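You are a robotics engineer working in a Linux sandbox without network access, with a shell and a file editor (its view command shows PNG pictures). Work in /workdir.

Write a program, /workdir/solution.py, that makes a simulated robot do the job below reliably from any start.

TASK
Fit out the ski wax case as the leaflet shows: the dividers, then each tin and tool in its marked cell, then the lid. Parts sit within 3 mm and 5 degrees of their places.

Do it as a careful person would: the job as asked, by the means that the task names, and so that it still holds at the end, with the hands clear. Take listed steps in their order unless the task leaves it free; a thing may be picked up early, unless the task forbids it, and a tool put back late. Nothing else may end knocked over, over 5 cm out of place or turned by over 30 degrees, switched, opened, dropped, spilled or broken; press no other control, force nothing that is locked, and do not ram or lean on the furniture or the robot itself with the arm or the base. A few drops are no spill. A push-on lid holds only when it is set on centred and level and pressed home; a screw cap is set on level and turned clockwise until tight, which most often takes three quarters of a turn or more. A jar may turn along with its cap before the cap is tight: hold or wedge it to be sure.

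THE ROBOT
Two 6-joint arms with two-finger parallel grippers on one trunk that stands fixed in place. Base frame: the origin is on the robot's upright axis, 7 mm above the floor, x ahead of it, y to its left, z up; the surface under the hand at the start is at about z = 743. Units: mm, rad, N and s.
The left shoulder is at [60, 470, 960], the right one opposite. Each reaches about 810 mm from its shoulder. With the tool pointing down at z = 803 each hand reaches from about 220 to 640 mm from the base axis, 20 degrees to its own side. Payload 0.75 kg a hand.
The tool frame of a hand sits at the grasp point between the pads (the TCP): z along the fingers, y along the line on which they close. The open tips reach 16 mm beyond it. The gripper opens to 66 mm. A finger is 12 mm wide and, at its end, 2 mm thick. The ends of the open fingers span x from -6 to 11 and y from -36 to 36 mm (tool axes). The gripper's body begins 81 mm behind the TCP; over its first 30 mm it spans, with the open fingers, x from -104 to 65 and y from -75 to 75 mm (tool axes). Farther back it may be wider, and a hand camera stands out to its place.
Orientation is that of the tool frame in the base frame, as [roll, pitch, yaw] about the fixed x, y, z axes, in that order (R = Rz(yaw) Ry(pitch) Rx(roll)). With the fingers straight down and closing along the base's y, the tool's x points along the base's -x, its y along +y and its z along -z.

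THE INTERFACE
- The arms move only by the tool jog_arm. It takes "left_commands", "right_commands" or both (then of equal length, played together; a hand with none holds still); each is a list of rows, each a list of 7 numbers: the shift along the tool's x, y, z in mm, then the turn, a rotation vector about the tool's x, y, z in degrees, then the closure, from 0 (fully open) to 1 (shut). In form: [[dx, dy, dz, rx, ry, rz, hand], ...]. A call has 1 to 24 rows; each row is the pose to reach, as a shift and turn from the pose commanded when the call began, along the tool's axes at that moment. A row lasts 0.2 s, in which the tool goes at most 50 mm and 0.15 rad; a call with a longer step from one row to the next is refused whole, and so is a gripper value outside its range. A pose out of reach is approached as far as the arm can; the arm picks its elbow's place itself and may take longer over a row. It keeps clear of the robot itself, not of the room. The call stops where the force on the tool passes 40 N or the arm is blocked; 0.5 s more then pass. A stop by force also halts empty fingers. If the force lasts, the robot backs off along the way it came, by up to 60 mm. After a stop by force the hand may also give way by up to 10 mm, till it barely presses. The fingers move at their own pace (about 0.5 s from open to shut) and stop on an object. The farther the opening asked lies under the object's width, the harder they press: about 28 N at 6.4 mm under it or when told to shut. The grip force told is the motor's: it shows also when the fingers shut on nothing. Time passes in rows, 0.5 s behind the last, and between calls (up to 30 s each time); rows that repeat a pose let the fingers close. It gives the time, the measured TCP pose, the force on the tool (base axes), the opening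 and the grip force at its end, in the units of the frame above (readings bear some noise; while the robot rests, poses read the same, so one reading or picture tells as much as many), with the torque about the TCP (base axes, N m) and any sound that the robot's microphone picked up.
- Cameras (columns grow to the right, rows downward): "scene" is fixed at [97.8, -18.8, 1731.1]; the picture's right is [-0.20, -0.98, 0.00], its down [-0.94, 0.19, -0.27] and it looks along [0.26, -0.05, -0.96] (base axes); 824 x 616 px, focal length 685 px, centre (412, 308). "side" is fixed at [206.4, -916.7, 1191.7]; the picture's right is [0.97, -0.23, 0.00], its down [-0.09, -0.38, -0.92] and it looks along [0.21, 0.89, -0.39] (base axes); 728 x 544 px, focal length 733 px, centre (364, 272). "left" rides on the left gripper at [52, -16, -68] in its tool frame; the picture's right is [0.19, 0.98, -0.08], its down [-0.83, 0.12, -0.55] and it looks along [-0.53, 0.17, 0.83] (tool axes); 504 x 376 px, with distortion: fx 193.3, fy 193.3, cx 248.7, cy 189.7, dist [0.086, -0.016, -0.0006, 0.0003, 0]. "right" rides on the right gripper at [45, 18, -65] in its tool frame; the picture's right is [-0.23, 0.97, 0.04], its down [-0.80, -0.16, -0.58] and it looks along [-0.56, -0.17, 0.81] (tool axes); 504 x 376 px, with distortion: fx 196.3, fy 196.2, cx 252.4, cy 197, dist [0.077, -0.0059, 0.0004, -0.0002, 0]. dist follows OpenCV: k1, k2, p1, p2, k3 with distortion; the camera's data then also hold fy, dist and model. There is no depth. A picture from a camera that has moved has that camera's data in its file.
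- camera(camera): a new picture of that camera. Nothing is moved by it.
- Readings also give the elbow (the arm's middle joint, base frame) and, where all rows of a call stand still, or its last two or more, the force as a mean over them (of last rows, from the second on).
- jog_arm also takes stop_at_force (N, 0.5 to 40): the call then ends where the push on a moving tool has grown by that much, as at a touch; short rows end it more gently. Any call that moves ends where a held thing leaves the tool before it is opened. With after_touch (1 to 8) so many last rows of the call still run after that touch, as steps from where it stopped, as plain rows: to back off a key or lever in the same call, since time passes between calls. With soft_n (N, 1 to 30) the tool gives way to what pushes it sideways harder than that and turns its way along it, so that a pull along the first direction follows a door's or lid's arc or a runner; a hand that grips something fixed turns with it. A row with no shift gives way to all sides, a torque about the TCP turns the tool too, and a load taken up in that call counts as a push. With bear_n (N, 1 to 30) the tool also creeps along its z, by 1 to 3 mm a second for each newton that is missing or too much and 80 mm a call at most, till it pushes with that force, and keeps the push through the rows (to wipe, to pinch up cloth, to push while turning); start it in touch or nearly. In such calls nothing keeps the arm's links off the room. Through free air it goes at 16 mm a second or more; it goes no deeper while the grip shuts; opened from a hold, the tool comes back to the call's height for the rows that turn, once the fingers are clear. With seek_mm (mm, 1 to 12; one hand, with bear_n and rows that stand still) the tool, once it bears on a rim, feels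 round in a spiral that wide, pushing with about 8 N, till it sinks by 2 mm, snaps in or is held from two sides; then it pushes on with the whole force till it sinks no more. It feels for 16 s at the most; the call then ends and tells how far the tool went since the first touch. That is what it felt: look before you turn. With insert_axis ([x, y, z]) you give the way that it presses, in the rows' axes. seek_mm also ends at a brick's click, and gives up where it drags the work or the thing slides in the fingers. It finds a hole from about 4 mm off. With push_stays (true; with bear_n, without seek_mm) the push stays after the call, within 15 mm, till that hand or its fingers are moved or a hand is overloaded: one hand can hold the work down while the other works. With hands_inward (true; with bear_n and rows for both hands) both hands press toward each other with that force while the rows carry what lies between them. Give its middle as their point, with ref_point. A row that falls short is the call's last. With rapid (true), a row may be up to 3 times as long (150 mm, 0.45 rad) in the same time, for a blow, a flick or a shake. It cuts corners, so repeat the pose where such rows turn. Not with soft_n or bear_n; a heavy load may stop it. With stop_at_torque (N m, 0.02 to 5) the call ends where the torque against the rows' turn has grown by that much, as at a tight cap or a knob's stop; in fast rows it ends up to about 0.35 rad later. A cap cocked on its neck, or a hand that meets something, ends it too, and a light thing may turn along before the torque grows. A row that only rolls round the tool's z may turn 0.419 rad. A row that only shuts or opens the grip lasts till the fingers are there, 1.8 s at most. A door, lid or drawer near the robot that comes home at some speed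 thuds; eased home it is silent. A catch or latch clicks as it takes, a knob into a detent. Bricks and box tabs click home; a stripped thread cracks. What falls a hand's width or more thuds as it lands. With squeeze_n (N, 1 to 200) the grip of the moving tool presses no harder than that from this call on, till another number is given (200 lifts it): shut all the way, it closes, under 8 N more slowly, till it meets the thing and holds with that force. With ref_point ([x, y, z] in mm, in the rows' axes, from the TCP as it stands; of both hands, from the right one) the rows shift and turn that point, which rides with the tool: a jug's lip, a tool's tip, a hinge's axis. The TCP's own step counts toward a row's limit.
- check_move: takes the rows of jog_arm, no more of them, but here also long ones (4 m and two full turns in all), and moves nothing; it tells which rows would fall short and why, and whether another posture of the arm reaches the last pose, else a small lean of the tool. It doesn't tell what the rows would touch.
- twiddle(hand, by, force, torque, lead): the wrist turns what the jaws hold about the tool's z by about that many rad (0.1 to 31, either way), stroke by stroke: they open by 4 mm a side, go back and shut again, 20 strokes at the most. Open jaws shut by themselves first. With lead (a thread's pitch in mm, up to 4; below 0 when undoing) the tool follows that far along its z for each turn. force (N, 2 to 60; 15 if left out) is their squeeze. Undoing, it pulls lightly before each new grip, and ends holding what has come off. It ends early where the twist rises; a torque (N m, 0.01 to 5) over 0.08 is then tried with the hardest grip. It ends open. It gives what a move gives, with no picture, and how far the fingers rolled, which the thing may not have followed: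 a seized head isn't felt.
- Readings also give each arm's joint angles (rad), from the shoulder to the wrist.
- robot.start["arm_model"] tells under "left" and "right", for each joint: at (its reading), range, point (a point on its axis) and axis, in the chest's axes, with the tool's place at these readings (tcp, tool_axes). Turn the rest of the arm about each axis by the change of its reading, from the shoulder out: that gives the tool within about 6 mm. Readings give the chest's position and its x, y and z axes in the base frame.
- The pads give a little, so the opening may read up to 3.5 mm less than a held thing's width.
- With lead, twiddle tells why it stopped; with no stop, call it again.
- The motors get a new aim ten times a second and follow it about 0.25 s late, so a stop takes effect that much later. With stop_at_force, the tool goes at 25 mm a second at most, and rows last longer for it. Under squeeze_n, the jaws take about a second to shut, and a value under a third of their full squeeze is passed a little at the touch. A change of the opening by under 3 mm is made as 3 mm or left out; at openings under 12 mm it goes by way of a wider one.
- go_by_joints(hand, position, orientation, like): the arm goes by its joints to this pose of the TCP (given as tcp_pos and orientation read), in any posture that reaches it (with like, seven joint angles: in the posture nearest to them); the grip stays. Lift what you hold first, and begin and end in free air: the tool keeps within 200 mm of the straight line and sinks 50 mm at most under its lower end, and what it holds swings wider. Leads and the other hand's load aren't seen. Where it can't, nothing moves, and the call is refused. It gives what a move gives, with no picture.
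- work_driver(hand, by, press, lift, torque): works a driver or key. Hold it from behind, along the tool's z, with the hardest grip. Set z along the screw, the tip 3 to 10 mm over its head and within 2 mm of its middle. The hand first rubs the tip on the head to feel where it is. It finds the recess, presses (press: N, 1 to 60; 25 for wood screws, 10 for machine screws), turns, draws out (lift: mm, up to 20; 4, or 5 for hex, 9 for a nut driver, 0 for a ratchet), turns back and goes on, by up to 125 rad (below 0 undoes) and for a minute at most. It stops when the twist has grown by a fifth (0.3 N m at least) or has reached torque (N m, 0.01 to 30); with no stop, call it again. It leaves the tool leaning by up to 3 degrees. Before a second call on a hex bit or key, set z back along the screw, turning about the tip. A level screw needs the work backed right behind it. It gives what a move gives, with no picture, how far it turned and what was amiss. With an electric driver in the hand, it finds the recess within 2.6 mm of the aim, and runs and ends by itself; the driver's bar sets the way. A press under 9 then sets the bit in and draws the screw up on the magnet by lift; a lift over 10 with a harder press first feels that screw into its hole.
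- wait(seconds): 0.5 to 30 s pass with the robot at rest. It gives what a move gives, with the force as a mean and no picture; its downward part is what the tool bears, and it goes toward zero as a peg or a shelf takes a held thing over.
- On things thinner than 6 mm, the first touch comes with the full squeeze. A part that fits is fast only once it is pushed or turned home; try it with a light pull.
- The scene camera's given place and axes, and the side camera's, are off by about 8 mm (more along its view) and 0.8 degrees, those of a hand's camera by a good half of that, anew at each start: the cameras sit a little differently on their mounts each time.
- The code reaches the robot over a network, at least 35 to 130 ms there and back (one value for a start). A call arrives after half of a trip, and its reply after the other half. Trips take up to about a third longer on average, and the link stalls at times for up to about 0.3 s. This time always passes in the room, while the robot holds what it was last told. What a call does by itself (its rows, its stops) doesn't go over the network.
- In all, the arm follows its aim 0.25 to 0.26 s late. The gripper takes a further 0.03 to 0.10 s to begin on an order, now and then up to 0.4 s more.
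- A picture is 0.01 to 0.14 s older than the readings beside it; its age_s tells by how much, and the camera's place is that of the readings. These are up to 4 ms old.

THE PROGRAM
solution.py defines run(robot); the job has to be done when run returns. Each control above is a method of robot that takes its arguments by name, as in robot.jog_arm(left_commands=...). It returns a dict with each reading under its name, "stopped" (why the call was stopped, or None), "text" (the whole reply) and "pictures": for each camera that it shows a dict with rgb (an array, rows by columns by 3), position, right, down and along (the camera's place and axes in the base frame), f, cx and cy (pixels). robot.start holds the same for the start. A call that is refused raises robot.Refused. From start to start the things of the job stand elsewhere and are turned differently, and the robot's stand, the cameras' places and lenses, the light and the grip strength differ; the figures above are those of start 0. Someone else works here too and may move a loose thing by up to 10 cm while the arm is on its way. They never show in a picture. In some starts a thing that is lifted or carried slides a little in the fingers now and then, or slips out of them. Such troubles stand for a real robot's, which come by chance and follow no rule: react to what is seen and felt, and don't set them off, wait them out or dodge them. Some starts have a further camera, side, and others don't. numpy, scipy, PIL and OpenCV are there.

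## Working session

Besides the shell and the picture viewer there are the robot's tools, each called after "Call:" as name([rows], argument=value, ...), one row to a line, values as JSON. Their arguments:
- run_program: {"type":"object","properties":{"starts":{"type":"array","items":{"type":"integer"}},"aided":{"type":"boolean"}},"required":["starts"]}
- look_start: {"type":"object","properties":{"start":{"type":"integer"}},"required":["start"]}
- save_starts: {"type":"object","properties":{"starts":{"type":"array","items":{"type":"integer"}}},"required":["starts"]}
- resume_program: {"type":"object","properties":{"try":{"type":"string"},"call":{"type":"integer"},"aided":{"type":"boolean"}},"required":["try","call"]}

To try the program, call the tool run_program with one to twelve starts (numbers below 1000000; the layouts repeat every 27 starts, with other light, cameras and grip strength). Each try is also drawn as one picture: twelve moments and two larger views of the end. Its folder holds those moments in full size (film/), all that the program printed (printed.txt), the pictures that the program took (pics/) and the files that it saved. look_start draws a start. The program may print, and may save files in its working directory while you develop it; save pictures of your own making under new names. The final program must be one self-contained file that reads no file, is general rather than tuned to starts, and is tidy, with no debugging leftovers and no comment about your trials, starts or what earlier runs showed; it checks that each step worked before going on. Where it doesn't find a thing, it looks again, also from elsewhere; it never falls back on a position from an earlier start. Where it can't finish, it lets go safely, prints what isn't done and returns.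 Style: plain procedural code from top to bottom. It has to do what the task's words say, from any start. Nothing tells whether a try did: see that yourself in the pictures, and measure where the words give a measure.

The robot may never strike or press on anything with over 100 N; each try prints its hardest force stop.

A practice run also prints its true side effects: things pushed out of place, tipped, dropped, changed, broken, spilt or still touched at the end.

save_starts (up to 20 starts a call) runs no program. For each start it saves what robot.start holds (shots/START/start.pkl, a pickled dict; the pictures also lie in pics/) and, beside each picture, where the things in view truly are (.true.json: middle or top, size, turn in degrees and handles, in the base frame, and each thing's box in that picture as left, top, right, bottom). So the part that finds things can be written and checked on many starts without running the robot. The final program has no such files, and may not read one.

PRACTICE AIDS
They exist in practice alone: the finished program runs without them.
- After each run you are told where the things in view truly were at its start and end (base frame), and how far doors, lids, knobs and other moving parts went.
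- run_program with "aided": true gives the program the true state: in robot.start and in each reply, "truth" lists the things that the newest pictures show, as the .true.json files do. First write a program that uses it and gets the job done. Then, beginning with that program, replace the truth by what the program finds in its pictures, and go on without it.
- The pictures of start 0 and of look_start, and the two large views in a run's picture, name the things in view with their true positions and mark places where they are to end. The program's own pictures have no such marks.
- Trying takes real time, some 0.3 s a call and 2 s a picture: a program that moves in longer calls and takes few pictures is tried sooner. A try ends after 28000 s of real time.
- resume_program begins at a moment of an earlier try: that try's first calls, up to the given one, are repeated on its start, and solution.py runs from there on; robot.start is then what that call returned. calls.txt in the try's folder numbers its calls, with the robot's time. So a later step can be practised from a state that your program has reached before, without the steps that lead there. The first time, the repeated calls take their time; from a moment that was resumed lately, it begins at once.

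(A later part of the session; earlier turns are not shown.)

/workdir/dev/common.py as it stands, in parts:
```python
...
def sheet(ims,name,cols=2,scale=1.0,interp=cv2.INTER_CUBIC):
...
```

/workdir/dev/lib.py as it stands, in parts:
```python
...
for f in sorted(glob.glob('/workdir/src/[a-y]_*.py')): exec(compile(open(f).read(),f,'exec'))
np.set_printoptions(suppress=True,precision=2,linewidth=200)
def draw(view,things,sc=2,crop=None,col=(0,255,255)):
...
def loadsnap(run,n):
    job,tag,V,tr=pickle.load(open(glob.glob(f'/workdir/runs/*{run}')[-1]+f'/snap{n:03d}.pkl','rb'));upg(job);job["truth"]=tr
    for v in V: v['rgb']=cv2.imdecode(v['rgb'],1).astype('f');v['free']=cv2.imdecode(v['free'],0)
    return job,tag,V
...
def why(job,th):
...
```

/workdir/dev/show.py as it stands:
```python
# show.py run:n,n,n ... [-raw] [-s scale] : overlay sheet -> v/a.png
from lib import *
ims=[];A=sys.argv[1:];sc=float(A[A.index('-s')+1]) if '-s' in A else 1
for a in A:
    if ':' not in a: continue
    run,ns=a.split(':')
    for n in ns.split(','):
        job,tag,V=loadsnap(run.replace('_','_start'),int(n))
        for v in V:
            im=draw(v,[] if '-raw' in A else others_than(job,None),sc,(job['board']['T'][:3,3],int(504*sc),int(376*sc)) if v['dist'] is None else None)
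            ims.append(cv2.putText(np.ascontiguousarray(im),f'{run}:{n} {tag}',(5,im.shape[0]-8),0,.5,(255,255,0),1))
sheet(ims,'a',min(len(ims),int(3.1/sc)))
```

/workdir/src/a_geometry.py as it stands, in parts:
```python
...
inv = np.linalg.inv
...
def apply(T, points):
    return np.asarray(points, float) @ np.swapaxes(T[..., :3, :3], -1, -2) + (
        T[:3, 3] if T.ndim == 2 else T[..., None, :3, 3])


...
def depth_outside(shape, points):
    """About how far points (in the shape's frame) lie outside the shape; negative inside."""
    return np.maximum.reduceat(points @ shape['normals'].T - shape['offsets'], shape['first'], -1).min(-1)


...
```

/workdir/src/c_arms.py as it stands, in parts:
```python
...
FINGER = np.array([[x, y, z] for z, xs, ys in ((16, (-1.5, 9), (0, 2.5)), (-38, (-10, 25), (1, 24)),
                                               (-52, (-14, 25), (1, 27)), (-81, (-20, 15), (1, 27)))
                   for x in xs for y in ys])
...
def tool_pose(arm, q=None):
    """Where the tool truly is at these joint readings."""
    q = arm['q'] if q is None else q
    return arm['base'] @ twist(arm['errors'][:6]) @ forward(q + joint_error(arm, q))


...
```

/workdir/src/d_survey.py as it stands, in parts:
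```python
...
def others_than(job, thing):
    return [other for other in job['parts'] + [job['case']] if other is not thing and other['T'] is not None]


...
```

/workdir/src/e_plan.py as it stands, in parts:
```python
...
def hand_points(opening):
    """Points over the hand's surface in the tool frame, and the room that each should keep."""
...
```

```bash
cd /workdir/dev && python sm.py 012; cat common.py; tail -20 ../runs/012_start0/log.txt; ls ../runs/012_start0 | head -80; df -h /workdir | tail -1
```

```text
0: cal19/0.58 lon<stuck>{0,-2,5°} lon{-2,4,-4°}~ sho~~~ sho{-3,3,1°}~ whi gre blu pur red yel cor bru fla!NOCASE#119 | 950s 19min
3: cal20/0.86 lon lon sho?#21 sho sho?#33 sho* sho{-1,4,-1°} whi gre blu{2,-5,-1°} pur red yel{-0,-4,-0°} cor bru fla{0,1,5°}!NOCASE#123 | 964s 18min
5: cal20/0.85 lon{0,-0,8°}{-0,-0,7°}~{-1,-0,5°}~~ lon sho~~~~~ | 355s 8min
8: cal20/0.78 lon lon~ sho sho*{-0,5,-0°} sho whi gre{4,-2,-8°}!NOCASE#55 | 492s 10min
13: cal20/0.43 MISSING#1 lon lon sho sho whi gre blu pur MISSING#73 yel MISSING#82 NOPLAN | 691s 14min
14: cal20/0.57 lon lon sho?#21 sho sho~~~~ whi gre blu pur red yel!NOCASE#97 yel cor bru fla!NOCASE#130 | 958s 19min
17: cal20/0.71 lon lon sho sho whi gre{1,-3,-2°} blu pur red?#74 red yel cor NOPLAN | 774s 15min
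20: cal20/0.75 lon lon~ sho sho sho{1,-0,-5°}~ whi gre blu?#60 blu{0,-3,-1°} red yel* yel pur* pur cor{-1,3,3°} bru fla!NOCASE#127 | 955s 18min
21: cal19/0.57 lon lon sho sho whi gre blu* blu blu blu pur red yel cor bru!NOCASE#116 | 918s 17min
25: cal20/0.84 lon*<stuck>{1,2,-14°} lon{-0,0,6°}~ lon* lon~~{1,0,-9°}{0,-0,-8°}~!NOCASE#27 | 342s 7min
import pickle,json,glob,cv2,numpy as np,os
def truth(s):
    th={}
    for f in glob.glob(f'/workdir/shots/{s}/pics/*.true.json'):
        for t in json.load(open(f))['things']: th[(t['name'],tuple(t['centre']))]=t
    return [th[k] for k in sorted(th)]
def start(s): return pickle.load(open(f'/workdir/shots/{s}/start.pkl','rb'))
def allstarts(): return sorted(int(x) for x in os.listdir('/workdir/shots'))
def sheet(ims,name,cols=2,scale=1.0,interp=cv2.INTER_CUBIC):
    ims=[cv2.resize(np.ascontiguousarray(i),None,fx=scale,fy=scale,interpolation=interp) if scale!=1 else i for i in ims]
    ims=[np.dstack([i]*3) if i.ndim==2 else i for i in ims]
    h=max(i.shape[0] for i in ims); w=max(i.shape[1] for i in ims)
    rows=(len(ims)+cols-1)//cols
    o=np.zeros((rows*h,cols*w,3),np.uint8)
    for k,i in enumerate(ims): o[k//cols*h:k//cols*h+i.shape[0],k%cols*w:k%cols*w+i.shape[1]]=np.clip(i,0,255)
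    cv2.imwrite(f'/workdir/v/{name}.png',o[...,::-1])
   move 2 [0.4 0.4 -1.0] [0.3 -0.1 0.1]
  refine flask 0.85 0.89 0.89 [0.0 -0.0 -0.3] -1.08
#116 c580 t929 last look True
   move 1.50 [-0.6 -0.7 0.2] [0.0 -0.2 -0.4]
  gripped 22.60 24.80 [-0.7 0.7 -0.0 -0.0 0.0 -0.0]
   move None [0.7 0.3 -1.3] [-0.1 0.1 0.1]
   move None [-1.0 -1.1 -1.4] [-0.1 0.2 -0.1]
  stand_by [-95.5 165.3 190.9] 2.70
  track_case 0.73 [-0.3 0.0 0.0 0.0 0.0 0.1]
  side 0.63 [-0.1 0.2 0.1 0.2 -0.1 0.0]
  held (0.53 0.50 0.36 0.47 0.50 0.46 0.18) [-0.1 -0.0 0.1 0.0 -0.1 -0.3] 22.60
#117 c588 t943 hover flask
  track_case 0.47 [0.2 -0.4 0.0 0.0 0.0 0.0]
  side 0.59 [0.3 0.5 -0.1 0.0 0.0 -0.0]
  held (0.66 0.63) [0.2 -0.1 0.4 -0.0 -0.2 -0.1] 22.60
#118 c591 t948 insert flask 34.79 0
  stage 34.79 34.35 [-0.3 -0.2 34.2 0.3 0.1 -0.0] [2.0 1.0 0.8]
  track_case 0.25 [0.8 -0.5 0.0 0.0 0.0 -0.3]
#119 c594 t950 no case
END 594 950.70 1155.75 42.28
calls.txt
film
film.png
log.txt
pics
printed.txt
snap001.pkl
snap002.pkl
snap003.pkl
snap004.pkl
snap005.pkl
snap006.pkl
snap007.pkl
snap008.pkl
snap009.pkl
snap010.pkl
snap011.pkl
snap012.pkl
snap013.pkl
snap014.pkl
snap015.pkl
snap016.pkl
snap017.pkl
snap018.pkl
snap019.pkl
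snap020.pkl
snap021.pkl
snap022.pkl
snap023.pkl
snap024.pkl
snap025.pkl
snap026.pkl
snap027.pkl
snap028.pkl
snap029.pkl
snap030.pkl
snap031.pkl
snap032.pkl
snap033.pkl
snap034.pkl
snap035.pkl
snap036.pkl
snap037.pkl
snap038.pkl
snap039.pkl
snap040.pkl
snap041.pkl
snap042.pkl
snap043.pkl
snap044.pkl
snap045.pkl
snap046.pkl
snap047.pkl
snap048.pkl
snap049.pkl
snap050.pkl
snap051.pkl
snap052.pkl
snap053.pkl
snap054.pkl
snap055.pkl
snap056.pkl
snap057.pkl
snap058.pkl
snap059.pkl
snap060.pkl
snap061.pkl
snap062.pkl
snap063.pkl
snap064.pkl
snap065.pkl
snap066.pkl
snap067.pkl
snap068.pkl
snap069.pkl
snap070.pkl
snap071.pkl
snap072.pkl
snap073.pkl
snap074.pkl
/dev/vda        252G  4.5G   77G   6% /
```

View /workdir/start0/pics/000_scene.png

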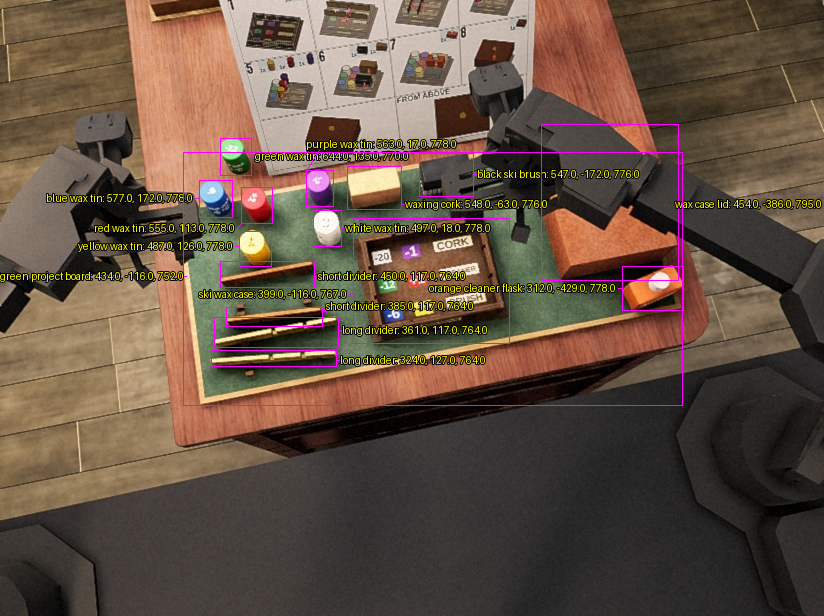

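View /workdir/start0/pics/000_side.png

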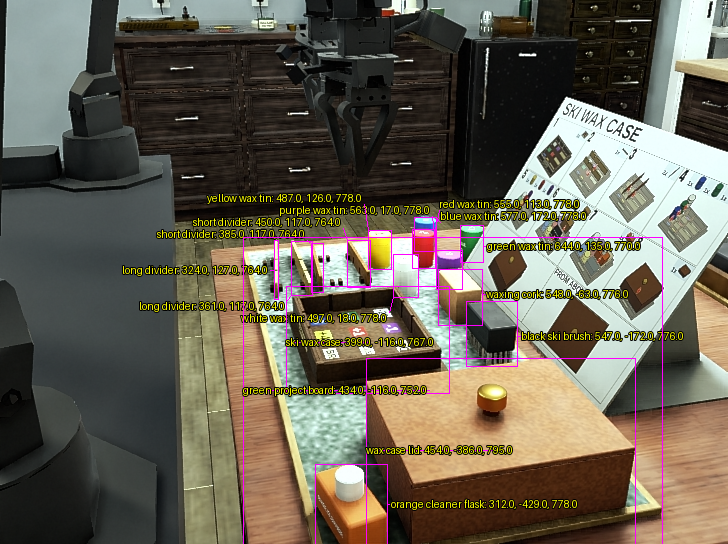

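```bash
cd /workdir/runs && grep -v "^   move" 012_start5/log.txt | grep -E "stage|^#|PLAN|held" | cut -c1-150 | head -120
```

```text
#1 c50 t90 survey (0.78 0.72 0.65 0.55 0.89 0.67 0.83 0.83 0.95 0.96 0.49 0.69 0.73 0.78)
PLAN (long divider right 1.62 1 14.77 15.00 [-12.4 0.0 3.9])
#2 c55 t113 pick long divider True
#3 c57 t115 last look True
  held (0.72 0.67) [-0.0 -0.0 -1.1 -0.2 -0.4 0.2] 4.00
#4 c66 t134 hover long divider
  held (0.67 0.64) [0.2 0.2 0.0 0.2 -0.1 0.0] 4.00
#5 c69 t140 insert long divider 33.78 0
  stage 33.78 33.29 [0.2 -0.6 33.0 0.3 0.2 0.4] [0.2 1.2 1.4]
  held (0.68 0.63) [-0.1 -0.0 0.1 0.1 1.9 -0.2] 4.20
#6 c72 t144 insert long divider 18.78 0
  stage 18.78 22.34 [0.8 -0.4 19.4 -0.1 -2.0 -0.1] [-1.3 -0.9 3.5]
  held (0.45 0.70) [0.3 0.2 -0.2 0.1 7.8 0.0] 4.00
#7 c75 t148 insert long divider 6.78 0
  stage 6.78 23.54 [0.9 -0.5 12.0 0.1 -7.8 0.1] [-0.2 -0.1 10.3]
  held (0.37 0.70) [-0.2 -0.2 -0.2 0.0 7.3 -0.1] 4.00
#8 c79 t156 insert long divider 6.78 0.50
  stage 6.78 21.81 [0.7 0.3 11.4 0.2 -7.1 0.6] [-1.5 -1.6 7.6]
  held (0.74 0.80) [-0.6 -0.0 -0.4 0.1 4.7 0.1] 4.00
#9 c83 t164 insert long divider 6.78 1.00
  stage 6.78 17.54 [-0.3 0.0 10.9 0.2 -4.5 0.4] [-1.9 -1.5 8.1]
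  held (0.78 0.69) [-0.0 -0.0 0.1 0.0 0.0 0.0] 4.00
#10 c87 t172 insert long divider 6.78 1.50
  stage 6.78 7.85 [-0.5 -0.3 7.7 0.1 0.1 0.3] [0.0 1.2 1.6]
  held (0.73 0.72) [0.1 -0.1 -0.1 0.0 -0.4 0.1] 4.00
#11 c90 t175 insert long divider -3 0
  stage -3 0.05 [-0.1 0.2 -0.4 -0.0 0.3 0.0] [-2.5 -0.3 5.9]
#12 c97 t182 placed long divider True (0.69 0.72) [0.4 1.3 -0.3 6.6 0.1 0.0]
#13 c102 t193 survey (0.77 0.66 0.52 0.89 0.66 0.84 0.85 0.95 0.96 0.49 0.65 0.73 0.77)
PLAN (long divider right 1.47 1 14.77 15.00 [-24.8 0.0 3.9])
#14 c107 t204 pick long divider True
#15 c109 t205 last look True
  held (0.74 0.67) [0.2 0.3 -0.6 -0.2 -2.5 0.3] 4.00
#16 c119 t230 hover long divider
  held (0.68 0.65) [-0.2 -0.1 0.3 0.1 -0.8 0.1] 4.00
#17 c122 t235 insert long divider 33.78 0
  stage 33.78 33.22 [-0.3 -0.9 32.1 0.1 0.7 0.1] [0.7 1.0 1.4]
  held (0.68 0.63) [-0.1 0.0 0.1 0.1 -0.0 0.0] 4.00
#18 c125 t239 insert long divider 18.78 0
  stage 18.78 18.55 [0.2 0.0 18.1 0.3 0.3 0.2] [0.5 1.1 1.1]
  held (0.81 0.74) [0.3 -0.1 0.1 0.1 -0.1 -0.1] 4.00
#19 c128 t243 insert long divider 6.78 0
  stage 6.78 6.27 [0.1 -0.2 5.8 0.1 0.3 -0.0] [0.8 1.3 1.7]
  held (0.77 0.73) [0.2 0.1 -0.1 0.0 -0.1 -0.0] 4.00
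#20 c131 t246 insert long divider -3 0
  stage -3 -0.13 [-0.2 0.1 -0.3 -0.0 0.1 0.1] [-1.8 0.6 9.9]
#21 c138 t252 placed long divider True (0.83 0.84) [0.2 0.2 0.2 0.4 0.2 -0.1]
#22 c144 t269 survey (0.65 0.54 0.89 0.69 0.82 0.83 0.95 0.94 0.50 0.69 0.71 0.77)
PLAN (short divider left 3.12 1 14.77 30.00 [0.0 0.0 3.9])
#23 c148 t277 pick short divider True
#24 c150 t278 last look True
  held (0.79 0.74) [-0.1 -0.0 -1.4 0.0 -0.3 0.1] 4.00
#25 c160 t302 hover short divider
  held (0.64 0.70) [0.7 0.1 1.3 0.0 1.6 0.1] 4.00
#26 c163 t308 insert short divider 33.78 0
  stage 33.78 31.02 [-0.1 -0.5 29.7 -0.3 1.2 -0.3] [0.5 -1.6 0.9]
  held (0.70 0.61) [-0.3 0.0 -0.4 -0.1 -0.6 0.1] 4.00
#27 c166 t311 insert short divider 18.78 0
  stage 18.78 19.93 [-0.3 -0.5 19.1 0.1 -0.7 -0.1] [0.0 0.3 2.3]
  held (0.72 0.72) [-0.6 -0.1 -0.7 -0.0 -0.6 -0.0] 4.00
#28 c169 t315 insert short divider 6.78 0
  stage 6.78 8.19 [0.7 -0.2 7.2 0.0 -0.8 0.1] [1.0 -2.6 2.5]
  held (0.77 0.71) [-0.2 -0.1 -0.5 -0.0 -0.3 -0.0] 4.00
#29 c172 t319 insert short divider -3 0
  stage -3 3.44 [0.7 0.3 3.3 0.1 0.1 -0.1] [-3.1 8.6 9.2]
  held (0.74 0.72) [-0.0 0.0 -0.1 0.1 -0.1 -0.1] 4.00
#30 c176 t326 insert short divider -3 0.50
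  stage -3 3.97 [0.2 0.3 3.4 0.4 0.5 -0.2] [-2.6 6.0 5.8]
  held (0.73 0.69) [-0.1 0.1 0.0 0.0 -0.1 0.0] 4.20
#31 c180 t332 insert short divider -3 1.00
  stage -3 3.80 [0.3 0.4 3.5 0.4 0.3 -0.1] [-5.8 12.5 6.9]
  held (0.76 0.71) [-0.0 -0.0 -0.2 0.0 -0.0 -0.0] 4.20
#32 c184 t340 insert short divider -3 1.50
  stage -3 3.77 [0.3 0.1 3.2 0.3 0.5 -0.1] [-3.7 8.5 6.5]
  held (0.76 0.73) [-0.0 0.0 0.1 0.0 -0.0 -0.1] 4.20
#33 c188 t347 insert short divider -3 2.00
  stage -3 3.79 [0.2 -0.1 3.5 0.5 0.2 -0.0] [-5.7 12.1 7.3]
  held (0.72 0.70) [-0.0 -0.0 -0.2 0.0 -0.0 -0.1] 4.20
#34 c192 t354 insert short divider -3 2.50
  stage -3 3.85 [0.3 -0.1 3.4 0.4 0.4 -0.0] [-4.5 10.4 6.5]
```

```bash
cd /workdir/runs && tail -32 012_start8/log.txt | cut -c1-150
```

```text
   move None [-0.3 -0.2 -0.2] [0.1 0.1 -0.1]
   move None [-0.6 1.0 -0.5] [0.2 0.1 0.1]
  track_case 0.67 [-0.3 0.7 0.0 0.0 0.0 0.3]
  side 0.65 [0.3 -0.9 1.5 -0.2 -0.1 -0.0]
#49 c271 t449 placed white tin True (0.75 0.79) [0.7 1.0 0.1 -0.1 -1.1 -0.0]
find_case 0.78 [1.8 -0.9 0.0 0.0 0.0 0.0]
#50 c276 t461 survey (0.68 0.79 0.93 0.78 0.89 0.89 0.68 0.65 0.71)
PLAN (green tin left 3.18 1 44.29 30.00 [0.0 0.0 10.7])
  refine green tin 0.77 0.94 1.00 [2.5 2.1 -1.9] -2.24
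  refine yellow tin 0 1.00 0.10 [1.1 2.4 0.6] 0.39
#51 c280 t468 pick green tin True
   move 2 [0.5 1.1 -1.3] [0.2 0.1 0.3]
  refine green tin 0.74 0.96 1.00 [0.2 -0.1 0.2] -2.27
#52 c282 t470 last look True
   move 1.50 [0.4 1.7 -0.8] [0.3 0.1 0.3]
   move 1.50 [-0.4 1.0 -2.5] [-0.1 0.1 -0.1]
  gripped 33.00 34.29 [-2.0 -0.6 -1.7 -0.0 -0.0 0.0]
   move None [-1.8 1.2 -2.9] [0.4 0.3 -0.1]
   move None [-0.5 0.6 -3.0] [0.3 0.1 0.4]
  stand_by [-93.3 -161.6 116.6] 2.38
  track_case 0.55 [3.3 -0.6 0.0 0.0 0.0 -0.2]
  side 0.70 [-1.8 0.2 0.1 -0.2 -0.1 0.1]
  held (0.63 0.62) [0.7 -0.1 -0.4 -0.0 0.1 0.0] 33.00
#53 c291 t486 hover green tin
  track_case 0.47 [-0.0 -0.0 0.0 0.0 0.0 -0.1]
  side 0.67 [-1.8 0.1 0.2 -0.2 -0.0 0.1]
  held (0.49 0.45 0.33 0.53 0.42 0.44 0.35) [3.6 -0.0 -2.2 -0.0 -7.9 0.0] 33.00
#54 c294 t490 insert green tin 33.76 0
  stage 33.76 33.54 [-3.8 0.3 31.0 0.2 -7.7 0.1] [1.1 -1.0 1.3]
  track_case 0.30 [-1.0 -3.3 0.0 0.0 0.0 -0.5]
#55 c297 t492 no case
END 297 492.80 613.39 30.66
```

```bash
cd /workdir/dev && cat > t.py <<'E'
from lib import *
for run,ns in (('012_start8',(50,52,53,54,55)),('012_start5',(28,29,30,34))):
  for n in ns:
    job,tag,V=loadsnap(run,n)
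    for a in job['arms']:
        if a is job['worker']:
            print(n,tag,a['name'],a['q'].round(3),(a['command']-a['q']).round(3),a['force'])
            if a['held']:
                pts,m=hand_points(a['width']);P=apply(tool_pose(a),pts)
                print('    ',{o.get('name',o['kind']):round(float((depth_outside(o['shape'],apply(inv(o['T']),P))).min()),1) for o in others_than(job,a['held']) if depth_outside(o['shape'],apply(inv(o['T']),P)).min()<15})
E
sed -i 's/precision=2/precision=3/' lib.py; python t.py; python show.py 012_5:29 012_8:55 -raw -s 1.5
```

```text
50 survey right [-0.201 -0.331  1.849  0.002  1.625 -0.002] [ 0.001  0.005 -0.008 -0.002  0.001  0.002] [-2.1 -0.5 -0.6]
52 last look left [-0.699  0.851  1.073  0.086  0.654 -0.315] [ 0.003 -0.007  0.003 -0.    -0.007  0.002] [ 1.4 -0.8  1.8]
53 hover green tin left [-1.096  1.095  0.447  0.061  1.079 -0.31 ] [ 0.    -0.012 -0.012 -0.001 -0.001  0.003] [-4.4 10.7 -1.3]
     {}
54 insert green tin left [-1.095  1.151  0.458  0.078  0.993 -0.321] [ 0.002 -0.011  0.002 -0.001 -0.007  0.   ] [ 1.1 -1.   1.3]
     {'white tin': 10.9}
55 no case left [-1.082  1.159  0.38   0.023  1.131 -0.279] [ 0.003  0.003  0.025 -0.002 -0.009 -0.002] [-3.   6.8  1.8]
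     {}
28 insert short divider left [-1.184  1.101  0.73   0.5    1.082  1.886] [-0.004 -0.007  0.004  0.007 -0.009 -0.005] [ 1.  -2.6  2.5]
     {'long divider': 12.2, 'case': 14.9}
29 insert short divider left [-1.189  1.101  0.752  0.529  1.053  1.86 ] [-0.002  0.007 -0.01  -0.001 -0.006 -0.001] [-3.1  8.6  9.2]
     {'long divider': 11.8, 'case': 10.6}
30 insert short divider left [-1.189  1.103  0.751  0.535  1.043  1.857] [ 0.001  0.006 -0.025 -0.004  0.005  0.   ] [-2.6  6.   5.8]
     {'long divider': 11.3, 'case': 10.6}
34 insert short divider left [-1.186  1.146  0.665  0.522  1.077  1.886] [-0.003  0.003 -0.015 -0.003  0.005 -0.003] [-4.5 10.4  6.5]
     {'long divider': 11.1, 'case': 10.5}
```

View /workdir/v/a.png

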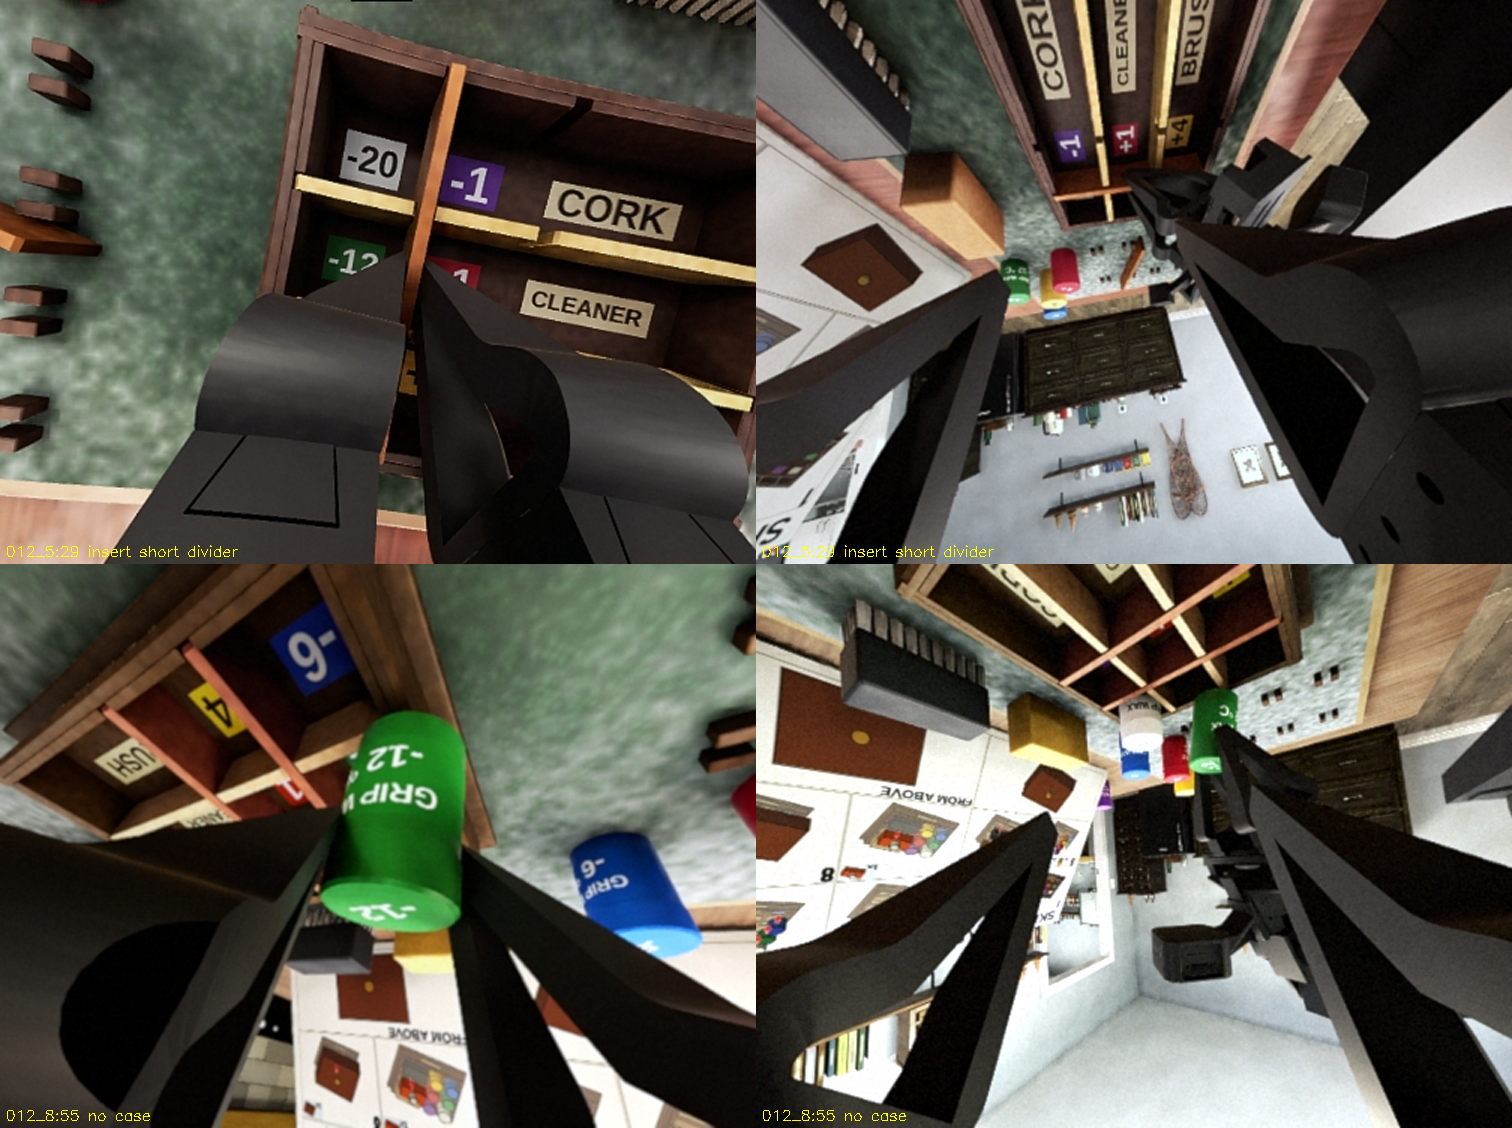

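```bash
cd /workdir/runs && for d in 012_start*; do echo == $d; grep -E "^  stage|^PLAN" $d/log.txt | awk '/^PLAN/{p=($3=="divider"); if(p) printf "\n%s %s: ", $2,$4; next} p{gsub(/[\[\]]/,""); printf "%d>%.1f(%s,%s,t%s,F%s) ", $2,$3,$4,$5,$8,$12}' | grep '>' | cut -c1-420; done
```

```text
== 012_start0
(long right: 34>34.9(-0.0,0.3,t-0.2,F1.5) 19>20.9(1.4,-0.4,t-1.5,F3.3) 7>9.9(0.1,-0.1,t-0.9,F3.0) -3>0.1(0.8,-0.0,t0.3,F4.8) 
(long right: 34>36.4(-0.8,-0.9,t2.7,F1.6) 19>25.9(-0.7,0.2,t1.9,F5.6) 19>23.4(-0.1,0.0,t3.2,F2.1) 7>7.6(-0.7,-0.2,t0.4,F1.6) -3>0.6(-0.6,0.1,t-0.1,F8.5) 
(short right: 34>34.5(0.2,0.8,t0.0,F1.9) 19>26.0(-1.1,-1.5,t0.3,F8.6) 19>25.9(-1.8,-3.2,t0.3,F4.7) 19>25.9(-2.1,-2.0,t0.5,F4.4) 19>19.5(0.7,0.5,t-0.7,F-2.1) 7>7.5(0.6,0.5,t-0.2,F2.1) -3>0.1(-0.1,-0.5,t0.2,F8.1) 
(short right: 34>35.2(-0.4,-0.2,t-0.0,F2.4) 19>25.8(-1.4,-2.4,t0.1,F8.9) 19>22.7(0.4,0.6,t1.6,F1.0) 7>7.1(0.2,-0.4,t0.5,F0.8) -3>-0.4(-3.0,-0.3,t0.1,F6.2) 
== 012_start13
(long left: 34>32.7(-0.4,-0.7,t-0.0,F1.3) 19>18.4(0.0,-0.0,t-0.0,F1.2) 7>6.2(-0.3,-0.3,t-0.0,F1.2) -3>0.2(1.3,0.4,t-0.3,F12.6) 
(long left: 34>36.6(-0.6,-0.3,t-0.9,F2.1) 19>19.2(0.0,-0.4,t0.5,F3.3) 7>7.3(0.0,-0.3,t0.1,F1.5) -3>0.2(0.2,0.4,t-0.0,F11.2) 
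(short left: 34>33.5(1.1,0.2,t-0.3,F1.7) 19>19.6(0.8,-0.4,t0.1,F1.6) 7>6.2(-0.5,-0.5,t0.1,F1.2) -3>-0.2(-0.8,0.1,t-0.1,F7.7) 
(short left: 34>34.0(0.8,-0.1,t-0.1,F1.7) 19>18.3(0.8,-0.5,t0.1,F1.7) 7>4.6(0.6,-0.7,t0.1,F1.9) -3>0.0(0.4,0.1,t-0.3,F6.8) 
== 012_start14
(long right: 34>34.0(0.6,-0.1,t0.1,F2.6) 19>19.2(-0.0,0.3,t0.3,F1.2) 7>8.2(-0.3,0.0,t0.0,F1.1) -3>-0.3(-0.2,0.6,t0.3,F5.4) 
(long left: 34>34.4(-0.2,-0.1,t0.1,F1.4) 19>18.6(-0.4,-0.3,t-0.1,F1.3) 7>6.7(-0.2,-0.4,t0.1,F1.5) -3>0.3(1.1,0.5,t-0.2,F5.5) 
(short left: 34>31.1(0.4,-1.7,t0.0,F0.6) 19>17.6(0.5,-0.3,t0.1,F1.0) 7>4.8(0.3,-0.5,t-0.1,F2.1) -3>0.1(0.3,0.2,t0.1,F13.3) 
(short right: 34>34.2(0.6,0.4,t0.1,F2.5) 19>25.9(-1.2,-2.1,t0.2,F9.3) 19>25.6(-2.1,-0.3,t1.6,F4.4) 19>26.3(-2.2,-3.3,t0.8,F7.0) 19>26.5(-2.2,-3.4,t0.8,F1.6) 19>20.0(0.4,0.5,t0.3,F-2.8) 7>8.2(0.2,-0.2,t-0.0,F1.5) -3>0.3(0.3,-0.2,t0.2,F6.2) 
== 012_start17
(long left: 33>32.5(-0.4,-0.4,t0.2,F1.5) 18>14.1(-0.5,-0.5,t0.1,F1.3) 6>8.7(0.3,-0.0,t-0.3,F1.8) -3>-0.3(0.6,0.3,t0.0,F14.9) 
(long left: 33>31.4(-0.7,-2.4,t0.5,F1.1) 18>18.9(-0.3,0.1,t0.1,F1.8) 6>4.7(-0.4,-0.2,t0.0,F2.0) -3>0.2(0.2,0.5,t-0.1,F4.8) 
(short left: 33>29.9(1.3,-1.1,t-0.7,F1.5) 18>20.9(0.4,-0.4,t1.4,F1.2) 6>4.9(-0.1,-0.4,t0.1,F2.6) -3>0.2(-0.9,0.4,t0.0,F12.2) 
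(short left: 33>32.7(1.6,0.3,t-0.2,F2.4) 18>18.2(0.4,-0.6,t-0.6,F1.8) 6>4.0(-2.1,-0.6,t0.3,F1.5) -3>-0.3(0.8,-0.5,t-0.2,F12.0) 
== 012_start20
(long right: 34>33.6(1.5,-1.0,t-0.3,F2.8) 19>20.0(-0.5,-0.1,t0.2,F1.6) 7>7.5(-0.8,0.6,t0.0,F1.2) -3>-0.2(-0.3,0.1,t0.2,F8.2) 
(long right: 34>34.8(-0.3,-0.6,t0.5,F2.2) 19>24.1(-0.0,0.1,t-2.3,F3.5) 19>19.8(-0.0,0.1,t-0.6,F1.0) 7>8.2(0.2,-0.0,t0.4,F2.1) -3>-0.0(-1.1,0.7,t-0.2,F13.7) 
(short right: 34>33.2(0.2,-1.0,t-0.1,F1.4) 19>20.3(0.9,0.0,t-0.6,F2.9) 7>7.5(0.7,0.3,t0.1,F1.8) -3>-0.5(0.4,-0.5,t0.1,F6.0) 
(short right: 34>33.8(-0.8,-0.6,t0.0,F3.1) 19>25.5(-0.2,0.1,t-4.6,F4.4) 19>19.0(0.3,0.2,t0.1,F1.2) 7>8.4(0.0,0.6,t-0.3,F2.7) -3>0.0(0.2,0.5,t-0.4,F13.9) 
== 012_start21
(long left: 33>32.7(-0.1,-0.1,t-0.1,F1.9) 18>17.3(-0.4,0.2,t-0.1,F2.1) 6>5.5(0.2,0.5,t0.0,F1.4) -3>-0.4(0.6,0.1,t-0.2,F6.4) 
(long left: 33>32.7(-0.2,0.1,t-0.0,F2.4) 18>17.7(-0.2,-0.2,t0.0,F1.3) 6>6.1(1.2,-0.1,t-0.1,F2.6) -3>0.1(0.6,0.0,t0.0,F5.7) 
(short left: 33>31.4(-1.5,1.2,t0.4,F0.8) 18>18.5(0.3,0.4,t0.2,F2.6) 6>6.0(-0.2,0.3,t0.0,F1.3) -3>0.3(-0.2,0.1,t0.2,F9.3) 
(short left: 33>27.9(1.1,-1.9,t-0.5,F0.1) 18>16.7(-0.4,-0.6,t0.3,F0.9) 6>4.7(0.3,-0.4,t0.3,F1.8) -3>-0.4(0.1,0.3,t0.1,F12.9) 
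== 012_start25
(long right: 33>31.4(2.1,-1.6,t-1.0,F1.7) 18>24.8(0.4,-1.1,t5.7,F4.0) 18>16.5(0.7,-0.5,t0.5,F0.8) 6>4.7(0.1,-0.5,t0.4,F1.6) -3>1.6(-1.0,0.4,t-0.4,F15.6) 
(long right: 33>31.6(1.7,-0.2,t-0.3,F1.1) 18>24.8(-0.5,-0.8,t0.4,F15.1) 18>25.8(-1.3,1.3,t2.4,F-0.3) 18>22.1(-2.4,2.8,t1.4,F1.7) 6>24.5(-0.5,0.1,t8.7,F6.3) 6>23.5(-0.8,0.4,t8.1,F10.6) 
== 012_start3
(long left: 33>32.6(-1.1,0.4,t0.0,F3.0) 18>16.5(-0.6,-0.5,t-0.4,F2.2) 6>4.0(-0.6,-0.2,t0.1,F1.1) -3>1.0(0.4,-0.0,t-0.2,F5.0) 
(long left: 33>31.9(-0.7,0.2,t0.0,F1.6) 18>16.9(-0.7,-0.0,t0.0,F2.6) 6>5.0(-0.4,0.3,t0.2,F1.4) -3>0.5(0.0,0.1,t0.1,F6.2) 
(short left: 33>27.1(1.9,-2.1,t-0.5,F1.0) 18>18.3(-0.1,0.0,t0.1,F0.7) 6>5.0(-0.3,0.2,t0.0,F1.9) -3>-0.1(-0.0,0.3,t0.2,F4.8) 
(short right: 33>32.1(0.6,-1.5,t0.1,F1.8) 18>17.9(0.0,0.0,t-0.4,F2.0) 6>7.2(0.4,-0.3,t-0.1,F2.0) -3>-0.6(0.5,0.2,t0.2,F15.4) 
== 012_start5
(long right: 33>33.3(0.2,-0.6,t0.2,F1.4) 18>22.3(0.8,-0.4,t-2.0,F3.5) 6>23.5(0.9,-0.5,t-7.8,F10.3) 6>21.8(0.7,0.3,t-7.1,F7.6) 6>17.5(-0.3,0.0,t-4.5,F8.1) 6>7.8(-0.5,-0.3,t0.1,F1.6) -3>0.1(-0.1,0.2,t0.3,F5.9) 
(long right: 33>33.2(-0.3,-0.9,t0.7,F1.4) 18>18.6(0.2,0.0,t0.3,F1.1) 6>6.3(0.1,-0.2,t0.3,F1.7) -3>-0.1(-0.2,0.1,t0.1,F9.9) 
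(short left: 33>31.0(-0.1,-0.5,t1.2,F0.9) 18>19.9(-0.3,-0.5,t-0.7,F2.3) 6>8.2(0.7,-0.2,t-0.8,F2.5) -3>3.4(0.7,0.3,t0.1,F9.2) -3>4.0(0.2,0.3,t0.5,F5.8) -3>3.8(0.3,0.4,t0.3,F6.9) -3>3.8(0.3,0.1,t0.5,F6.5) -3>3.8(0.2,-0.1,t0.2,F7.3) -3>3.9(0.3,-0.1,t0.4,F6.5) 
== 012_start8
(long right: 33>34.0(1.1,0.2,t-0.4,F2.2) 18>19.4(-0.3,0.4,t-0.0,F2.4) 6>5.9(0.2,0.0,t0.1,F2.4) -3>-0.5(-0.9,0.6,t-0.1,F8.1) 
(long right: 33>31.2(1.6,-0.9,t-0.1,F0.7) 18>24.6(-0.6,1.9,t-0.1,F17.6) 18>21.2(-0.4,0.4,t-0.3,F1.5) 6>7.2(-0.2,0.1,t-0.1,F2.3) -3>0.0(-0.0,0.3,t-0.2,F6.4) 
(short right: 33>33.5(-0.6,-0.1,t0.3,F1.5) 18>18.6(-0.4,-0.6,t0.4,F2.7) 6>8.0(0.2,0.1,t-0.8,F2.0) -3>-0.6(-0.3,0.3,t0.2,F5.8) 
(short right: 33>34.2(-0.1,-0.0,t-0.2,F3.0) 18>19.5(0.1,0.2,t-0.3,F2.5) 6>7.3(-0.0,0.2,t-0.2,F1.6) -3>1.5(0.7,0.3,t2.2,F9.1) 
```

```bash
cd /workdir/runs && ls 012_start5/film; python -c "
import cv2,glob
for f in sorted(glob.glob('012_start5/film/*')): print(f,cv2.imread(f).shape if f.endswith('png') else '')
" | tail -4
```

```text
00_0s.png
01_17s.png
02_44s.png
03_67s.png
04_87s.png
05_115s.png
06_148s.png
07_175s.png
08_204s.png
09_243s.png
10_303s.png
11_356s.png
012_start5/film/08_204s.png (400, 640, 3)
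012_start5/film/09_243s.png (400, 640, 3)
012_start5/film/10_303s.png (400, 640, 3)
012_start5/film/11_356s.png (400, 640, 3)
```

View /workdir/runs/012_start5/film.png

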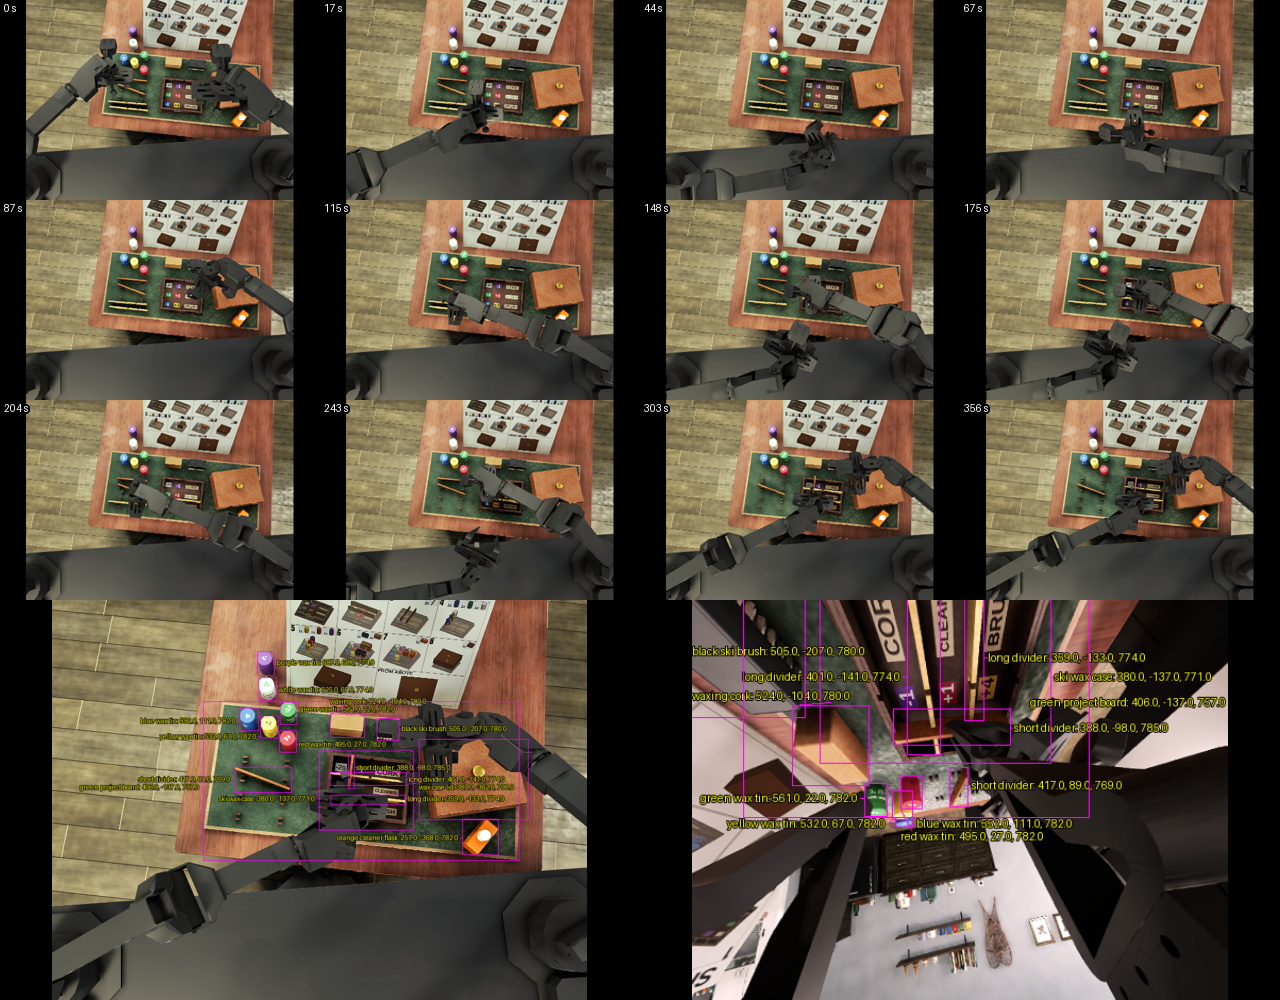

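```bash
cd /workdir/dev && cat > t.py <<'E'
from lib import *
ims=[]
for n in (28,29):
    job,tag,V=loadsnap('012_start5',n);a=job['worker']
    print(apply(inv(job['case']['T'])@tool_pose(a),FINGER[[0,2,4,6]]))
    for v in V:
        v['rgb']=255*(v['rgb']/255)**.6
        ims.append(draw(v,[],5 if v is V[1] else 2.5,(tool_pose(a)[:3,3],750,500)))
sheet(ims,'a',2)
E
python t.py
```

```text
[[-40.142  -2.109   5.389]
 [-40.22    7.05   10.523]
 [-39.005 -35.922  48.337]
 [-39.265  -5.394  65.453]]
[[-39.65   -1.614   1.093]
 [-39.7     7.43    6.427]
 [-38.72  -36.366  43.291]
 [-38.887  -6.219  61.072]]
```

View /workdir/v/a.png

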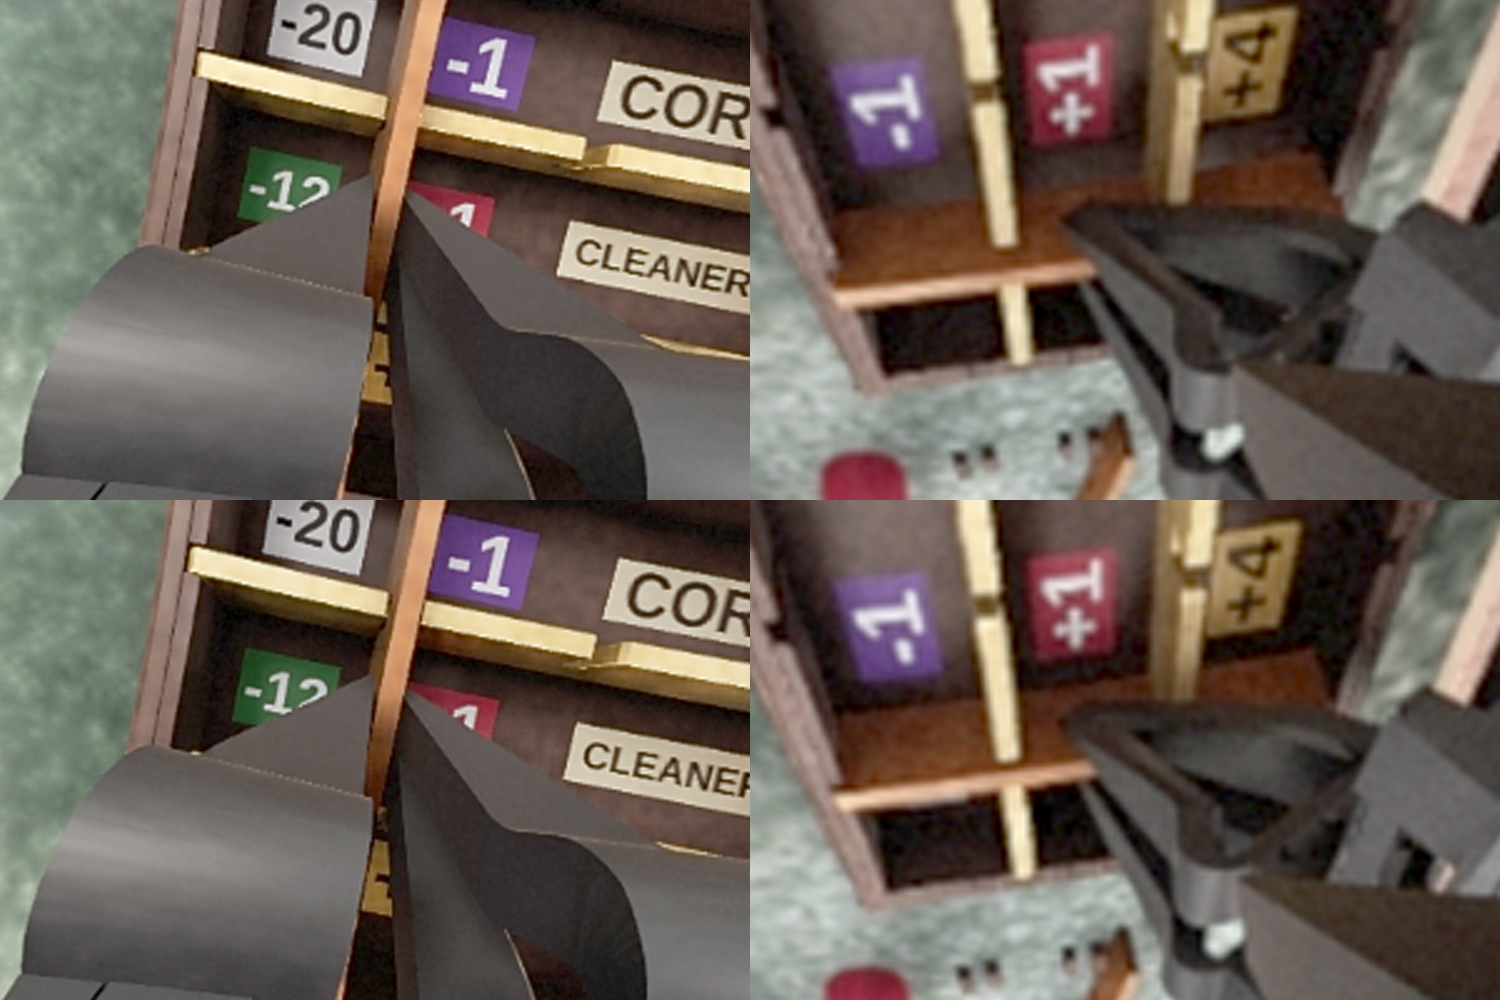

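```bash
cd /workdir/dev && grep -v "^   move" ../runs/012_start21/log.txt | awk '/PLAN \(blue/{p=1} /PLAN \(purple/{p=0} p' | grep -v -E "side|track_case|find_case" | cut -c1-140 | head -60; cat > t.py <<'E'
from lib import *
ims=[]
for run,n in (('012_start13',1),('012_start21',1),('012_start17',int(sorted(glob.glob('../runs/012_start17/snap*'))[-1][-7:-4]))):
    job,tag,V=loadsnap(run,n);v=V[0]
    ims.append(draw(v,others_than(job,None)+[job['board']],1.3,(job['board']['T'][:3,3]+[40,0,0],760,440)))
why(job,[p for p in job['parts'] if p['name']=='brush'][0])
sheet(ims,'a',2)
E
python t.py
```

```text
PLAN (blue tin left 8.11 2 47.67 105.00 [0.0 0.0 10.3])
  refine blue tin 0.74 1.00 1.00 [1.1 3.1 -3.1] -10.64
  refine red tin 0.76 1.00 1.00 [0.9 2.4 -1.2] -8.83
#56 c293 t484 pick blue tin True
  refine blue tin 0.83 1.00 1.00 [0.0 -0.1 0.2] -10.45
#57 c295 t485 last look True
  gripped 32.20 33.67 [0.1 0.8 -0.4 0.0 0.0 -0.0]
  held (0.60 0.75) [-0.0 0.3 -0.6 0.0 2.3 -0.1] 32.20
#58 c312 t514 survey (0.82 0.85 0.74 0.97 0.73 0.74 0.74 0.78)
PLAN (blue tin left 4.47 1 43.67 52.50 [0.0 0.0 10.3])
  refine blue tin 0.98 1.00 1.00 [0.9 0.2 -1.7] -2.55
#59 c317 t524 pick blue tin True
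  refine blue tin 0.96 1.00 1.00 [-0.1 -0.1 -0.9] -3.02
#60 c319 t526 last look True
#61 c330 t550 survey (0.81 0.87 0.75 0.96 0.72 0.75 0.74 0.78)
PLAN (blue tin left 5.26 1 43.67 52.50 [0.0 0.0 10.3])
  refine blue tin 0.99 1.00 1.00 [-0.0 -0.4 0.7] -2.29
#62 c335 t560 pick blue tin True
  refine blue tin 0.99 1.00 1.00 [-0.0 0.1 -0.2] -2.55
#63 c342 t565 last look True
#64 c353 t590 survey (0.79 0.85 0.75 0.97 0.73 0.74 0.74 0.78)
PLAN (blue tin left 4.84 1 43.67 45.00 [0.0 0.0 10.3])
  refine blue tin 0.85 1.00 0.94 [2.0 0.8 -0.2] -2.93
#65 c357 t598 pick blue tin True
  refine blue tin 0.80 1.00 1.00 [-1.0 -0.0 1.1] -1.81
#66 c359 t599 last look True
  gripped 32.40 33.67 [-0.6 0.4 -0.1 -0.0 0.0 -0.0]
  stand_by [76.3 -132.2 95.4] 1.92
  held (0.87 0.86) [0.9 -0.2 -1.1 0.0 -0.2 0.0] 32.40
#67 c368 t619 hover blue tin
  held (0.78 0.76) [-0.1 0.0 0.2 0.0 -0.3 0.0] 32.40
#68 c371 t624 insert blue tin 33.32 0
  stage 33.32 30.35 [1.3 -1.1 30.1 -0.6 -0.5 -0.0] [-1.4 1.5 0.3]
  held (0.71 0.67) [-0.0 -0.0 0.0 -0.0 0.0 0.0] 32.40
#69 c374 t626 insert blue tin 18.32 0
  stage 18.32 16.26 [0.4 -0.1 16.2 -0.1 -0.0 0.0] [0.6 -0.7 1.9]
  held (0.68 0.51) [0.0 0.0 0.0 0.0 0.2 0.0] 32.40
#70 c377 t627 insert blue tin 6.32 0
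  stage 6.32 4.05 [0.5 -0.9 3.9 -0.3 0.2 -0.1] [0.4 0.3 1.0]
  held (0.79 0.76) [0.0 -0.1 -0.0 -0.0 0.1 -0.0] 32.40
#71 c380 t629 insert blue tin -3 0
  stage -3 0.36 [0.2 2.2 0.2 0.5 0.4 -0.2] [-1.5 1.5 4.1]
#72 c387 t636 placed blue tin True (0.85 0.85) [0.1 2.6 -0.3 0.9 1.2 -0.8]
#73 c393 t652 survey (0.85 0.75 0.96 0.73 0.73 0.73 0.78)
    brush start left 7 (-3.49 white tin 49.76 [-17.1 0.0 15.7] 5.80)
    brush start right 0 None
    brush seat left 305 (3.00 self 30.00 [0.0 0.0 15.7] 0.80)
    brush seat right 418 (3.00 self 7.50 [0.0 0.0 15.7] 0.54)
```

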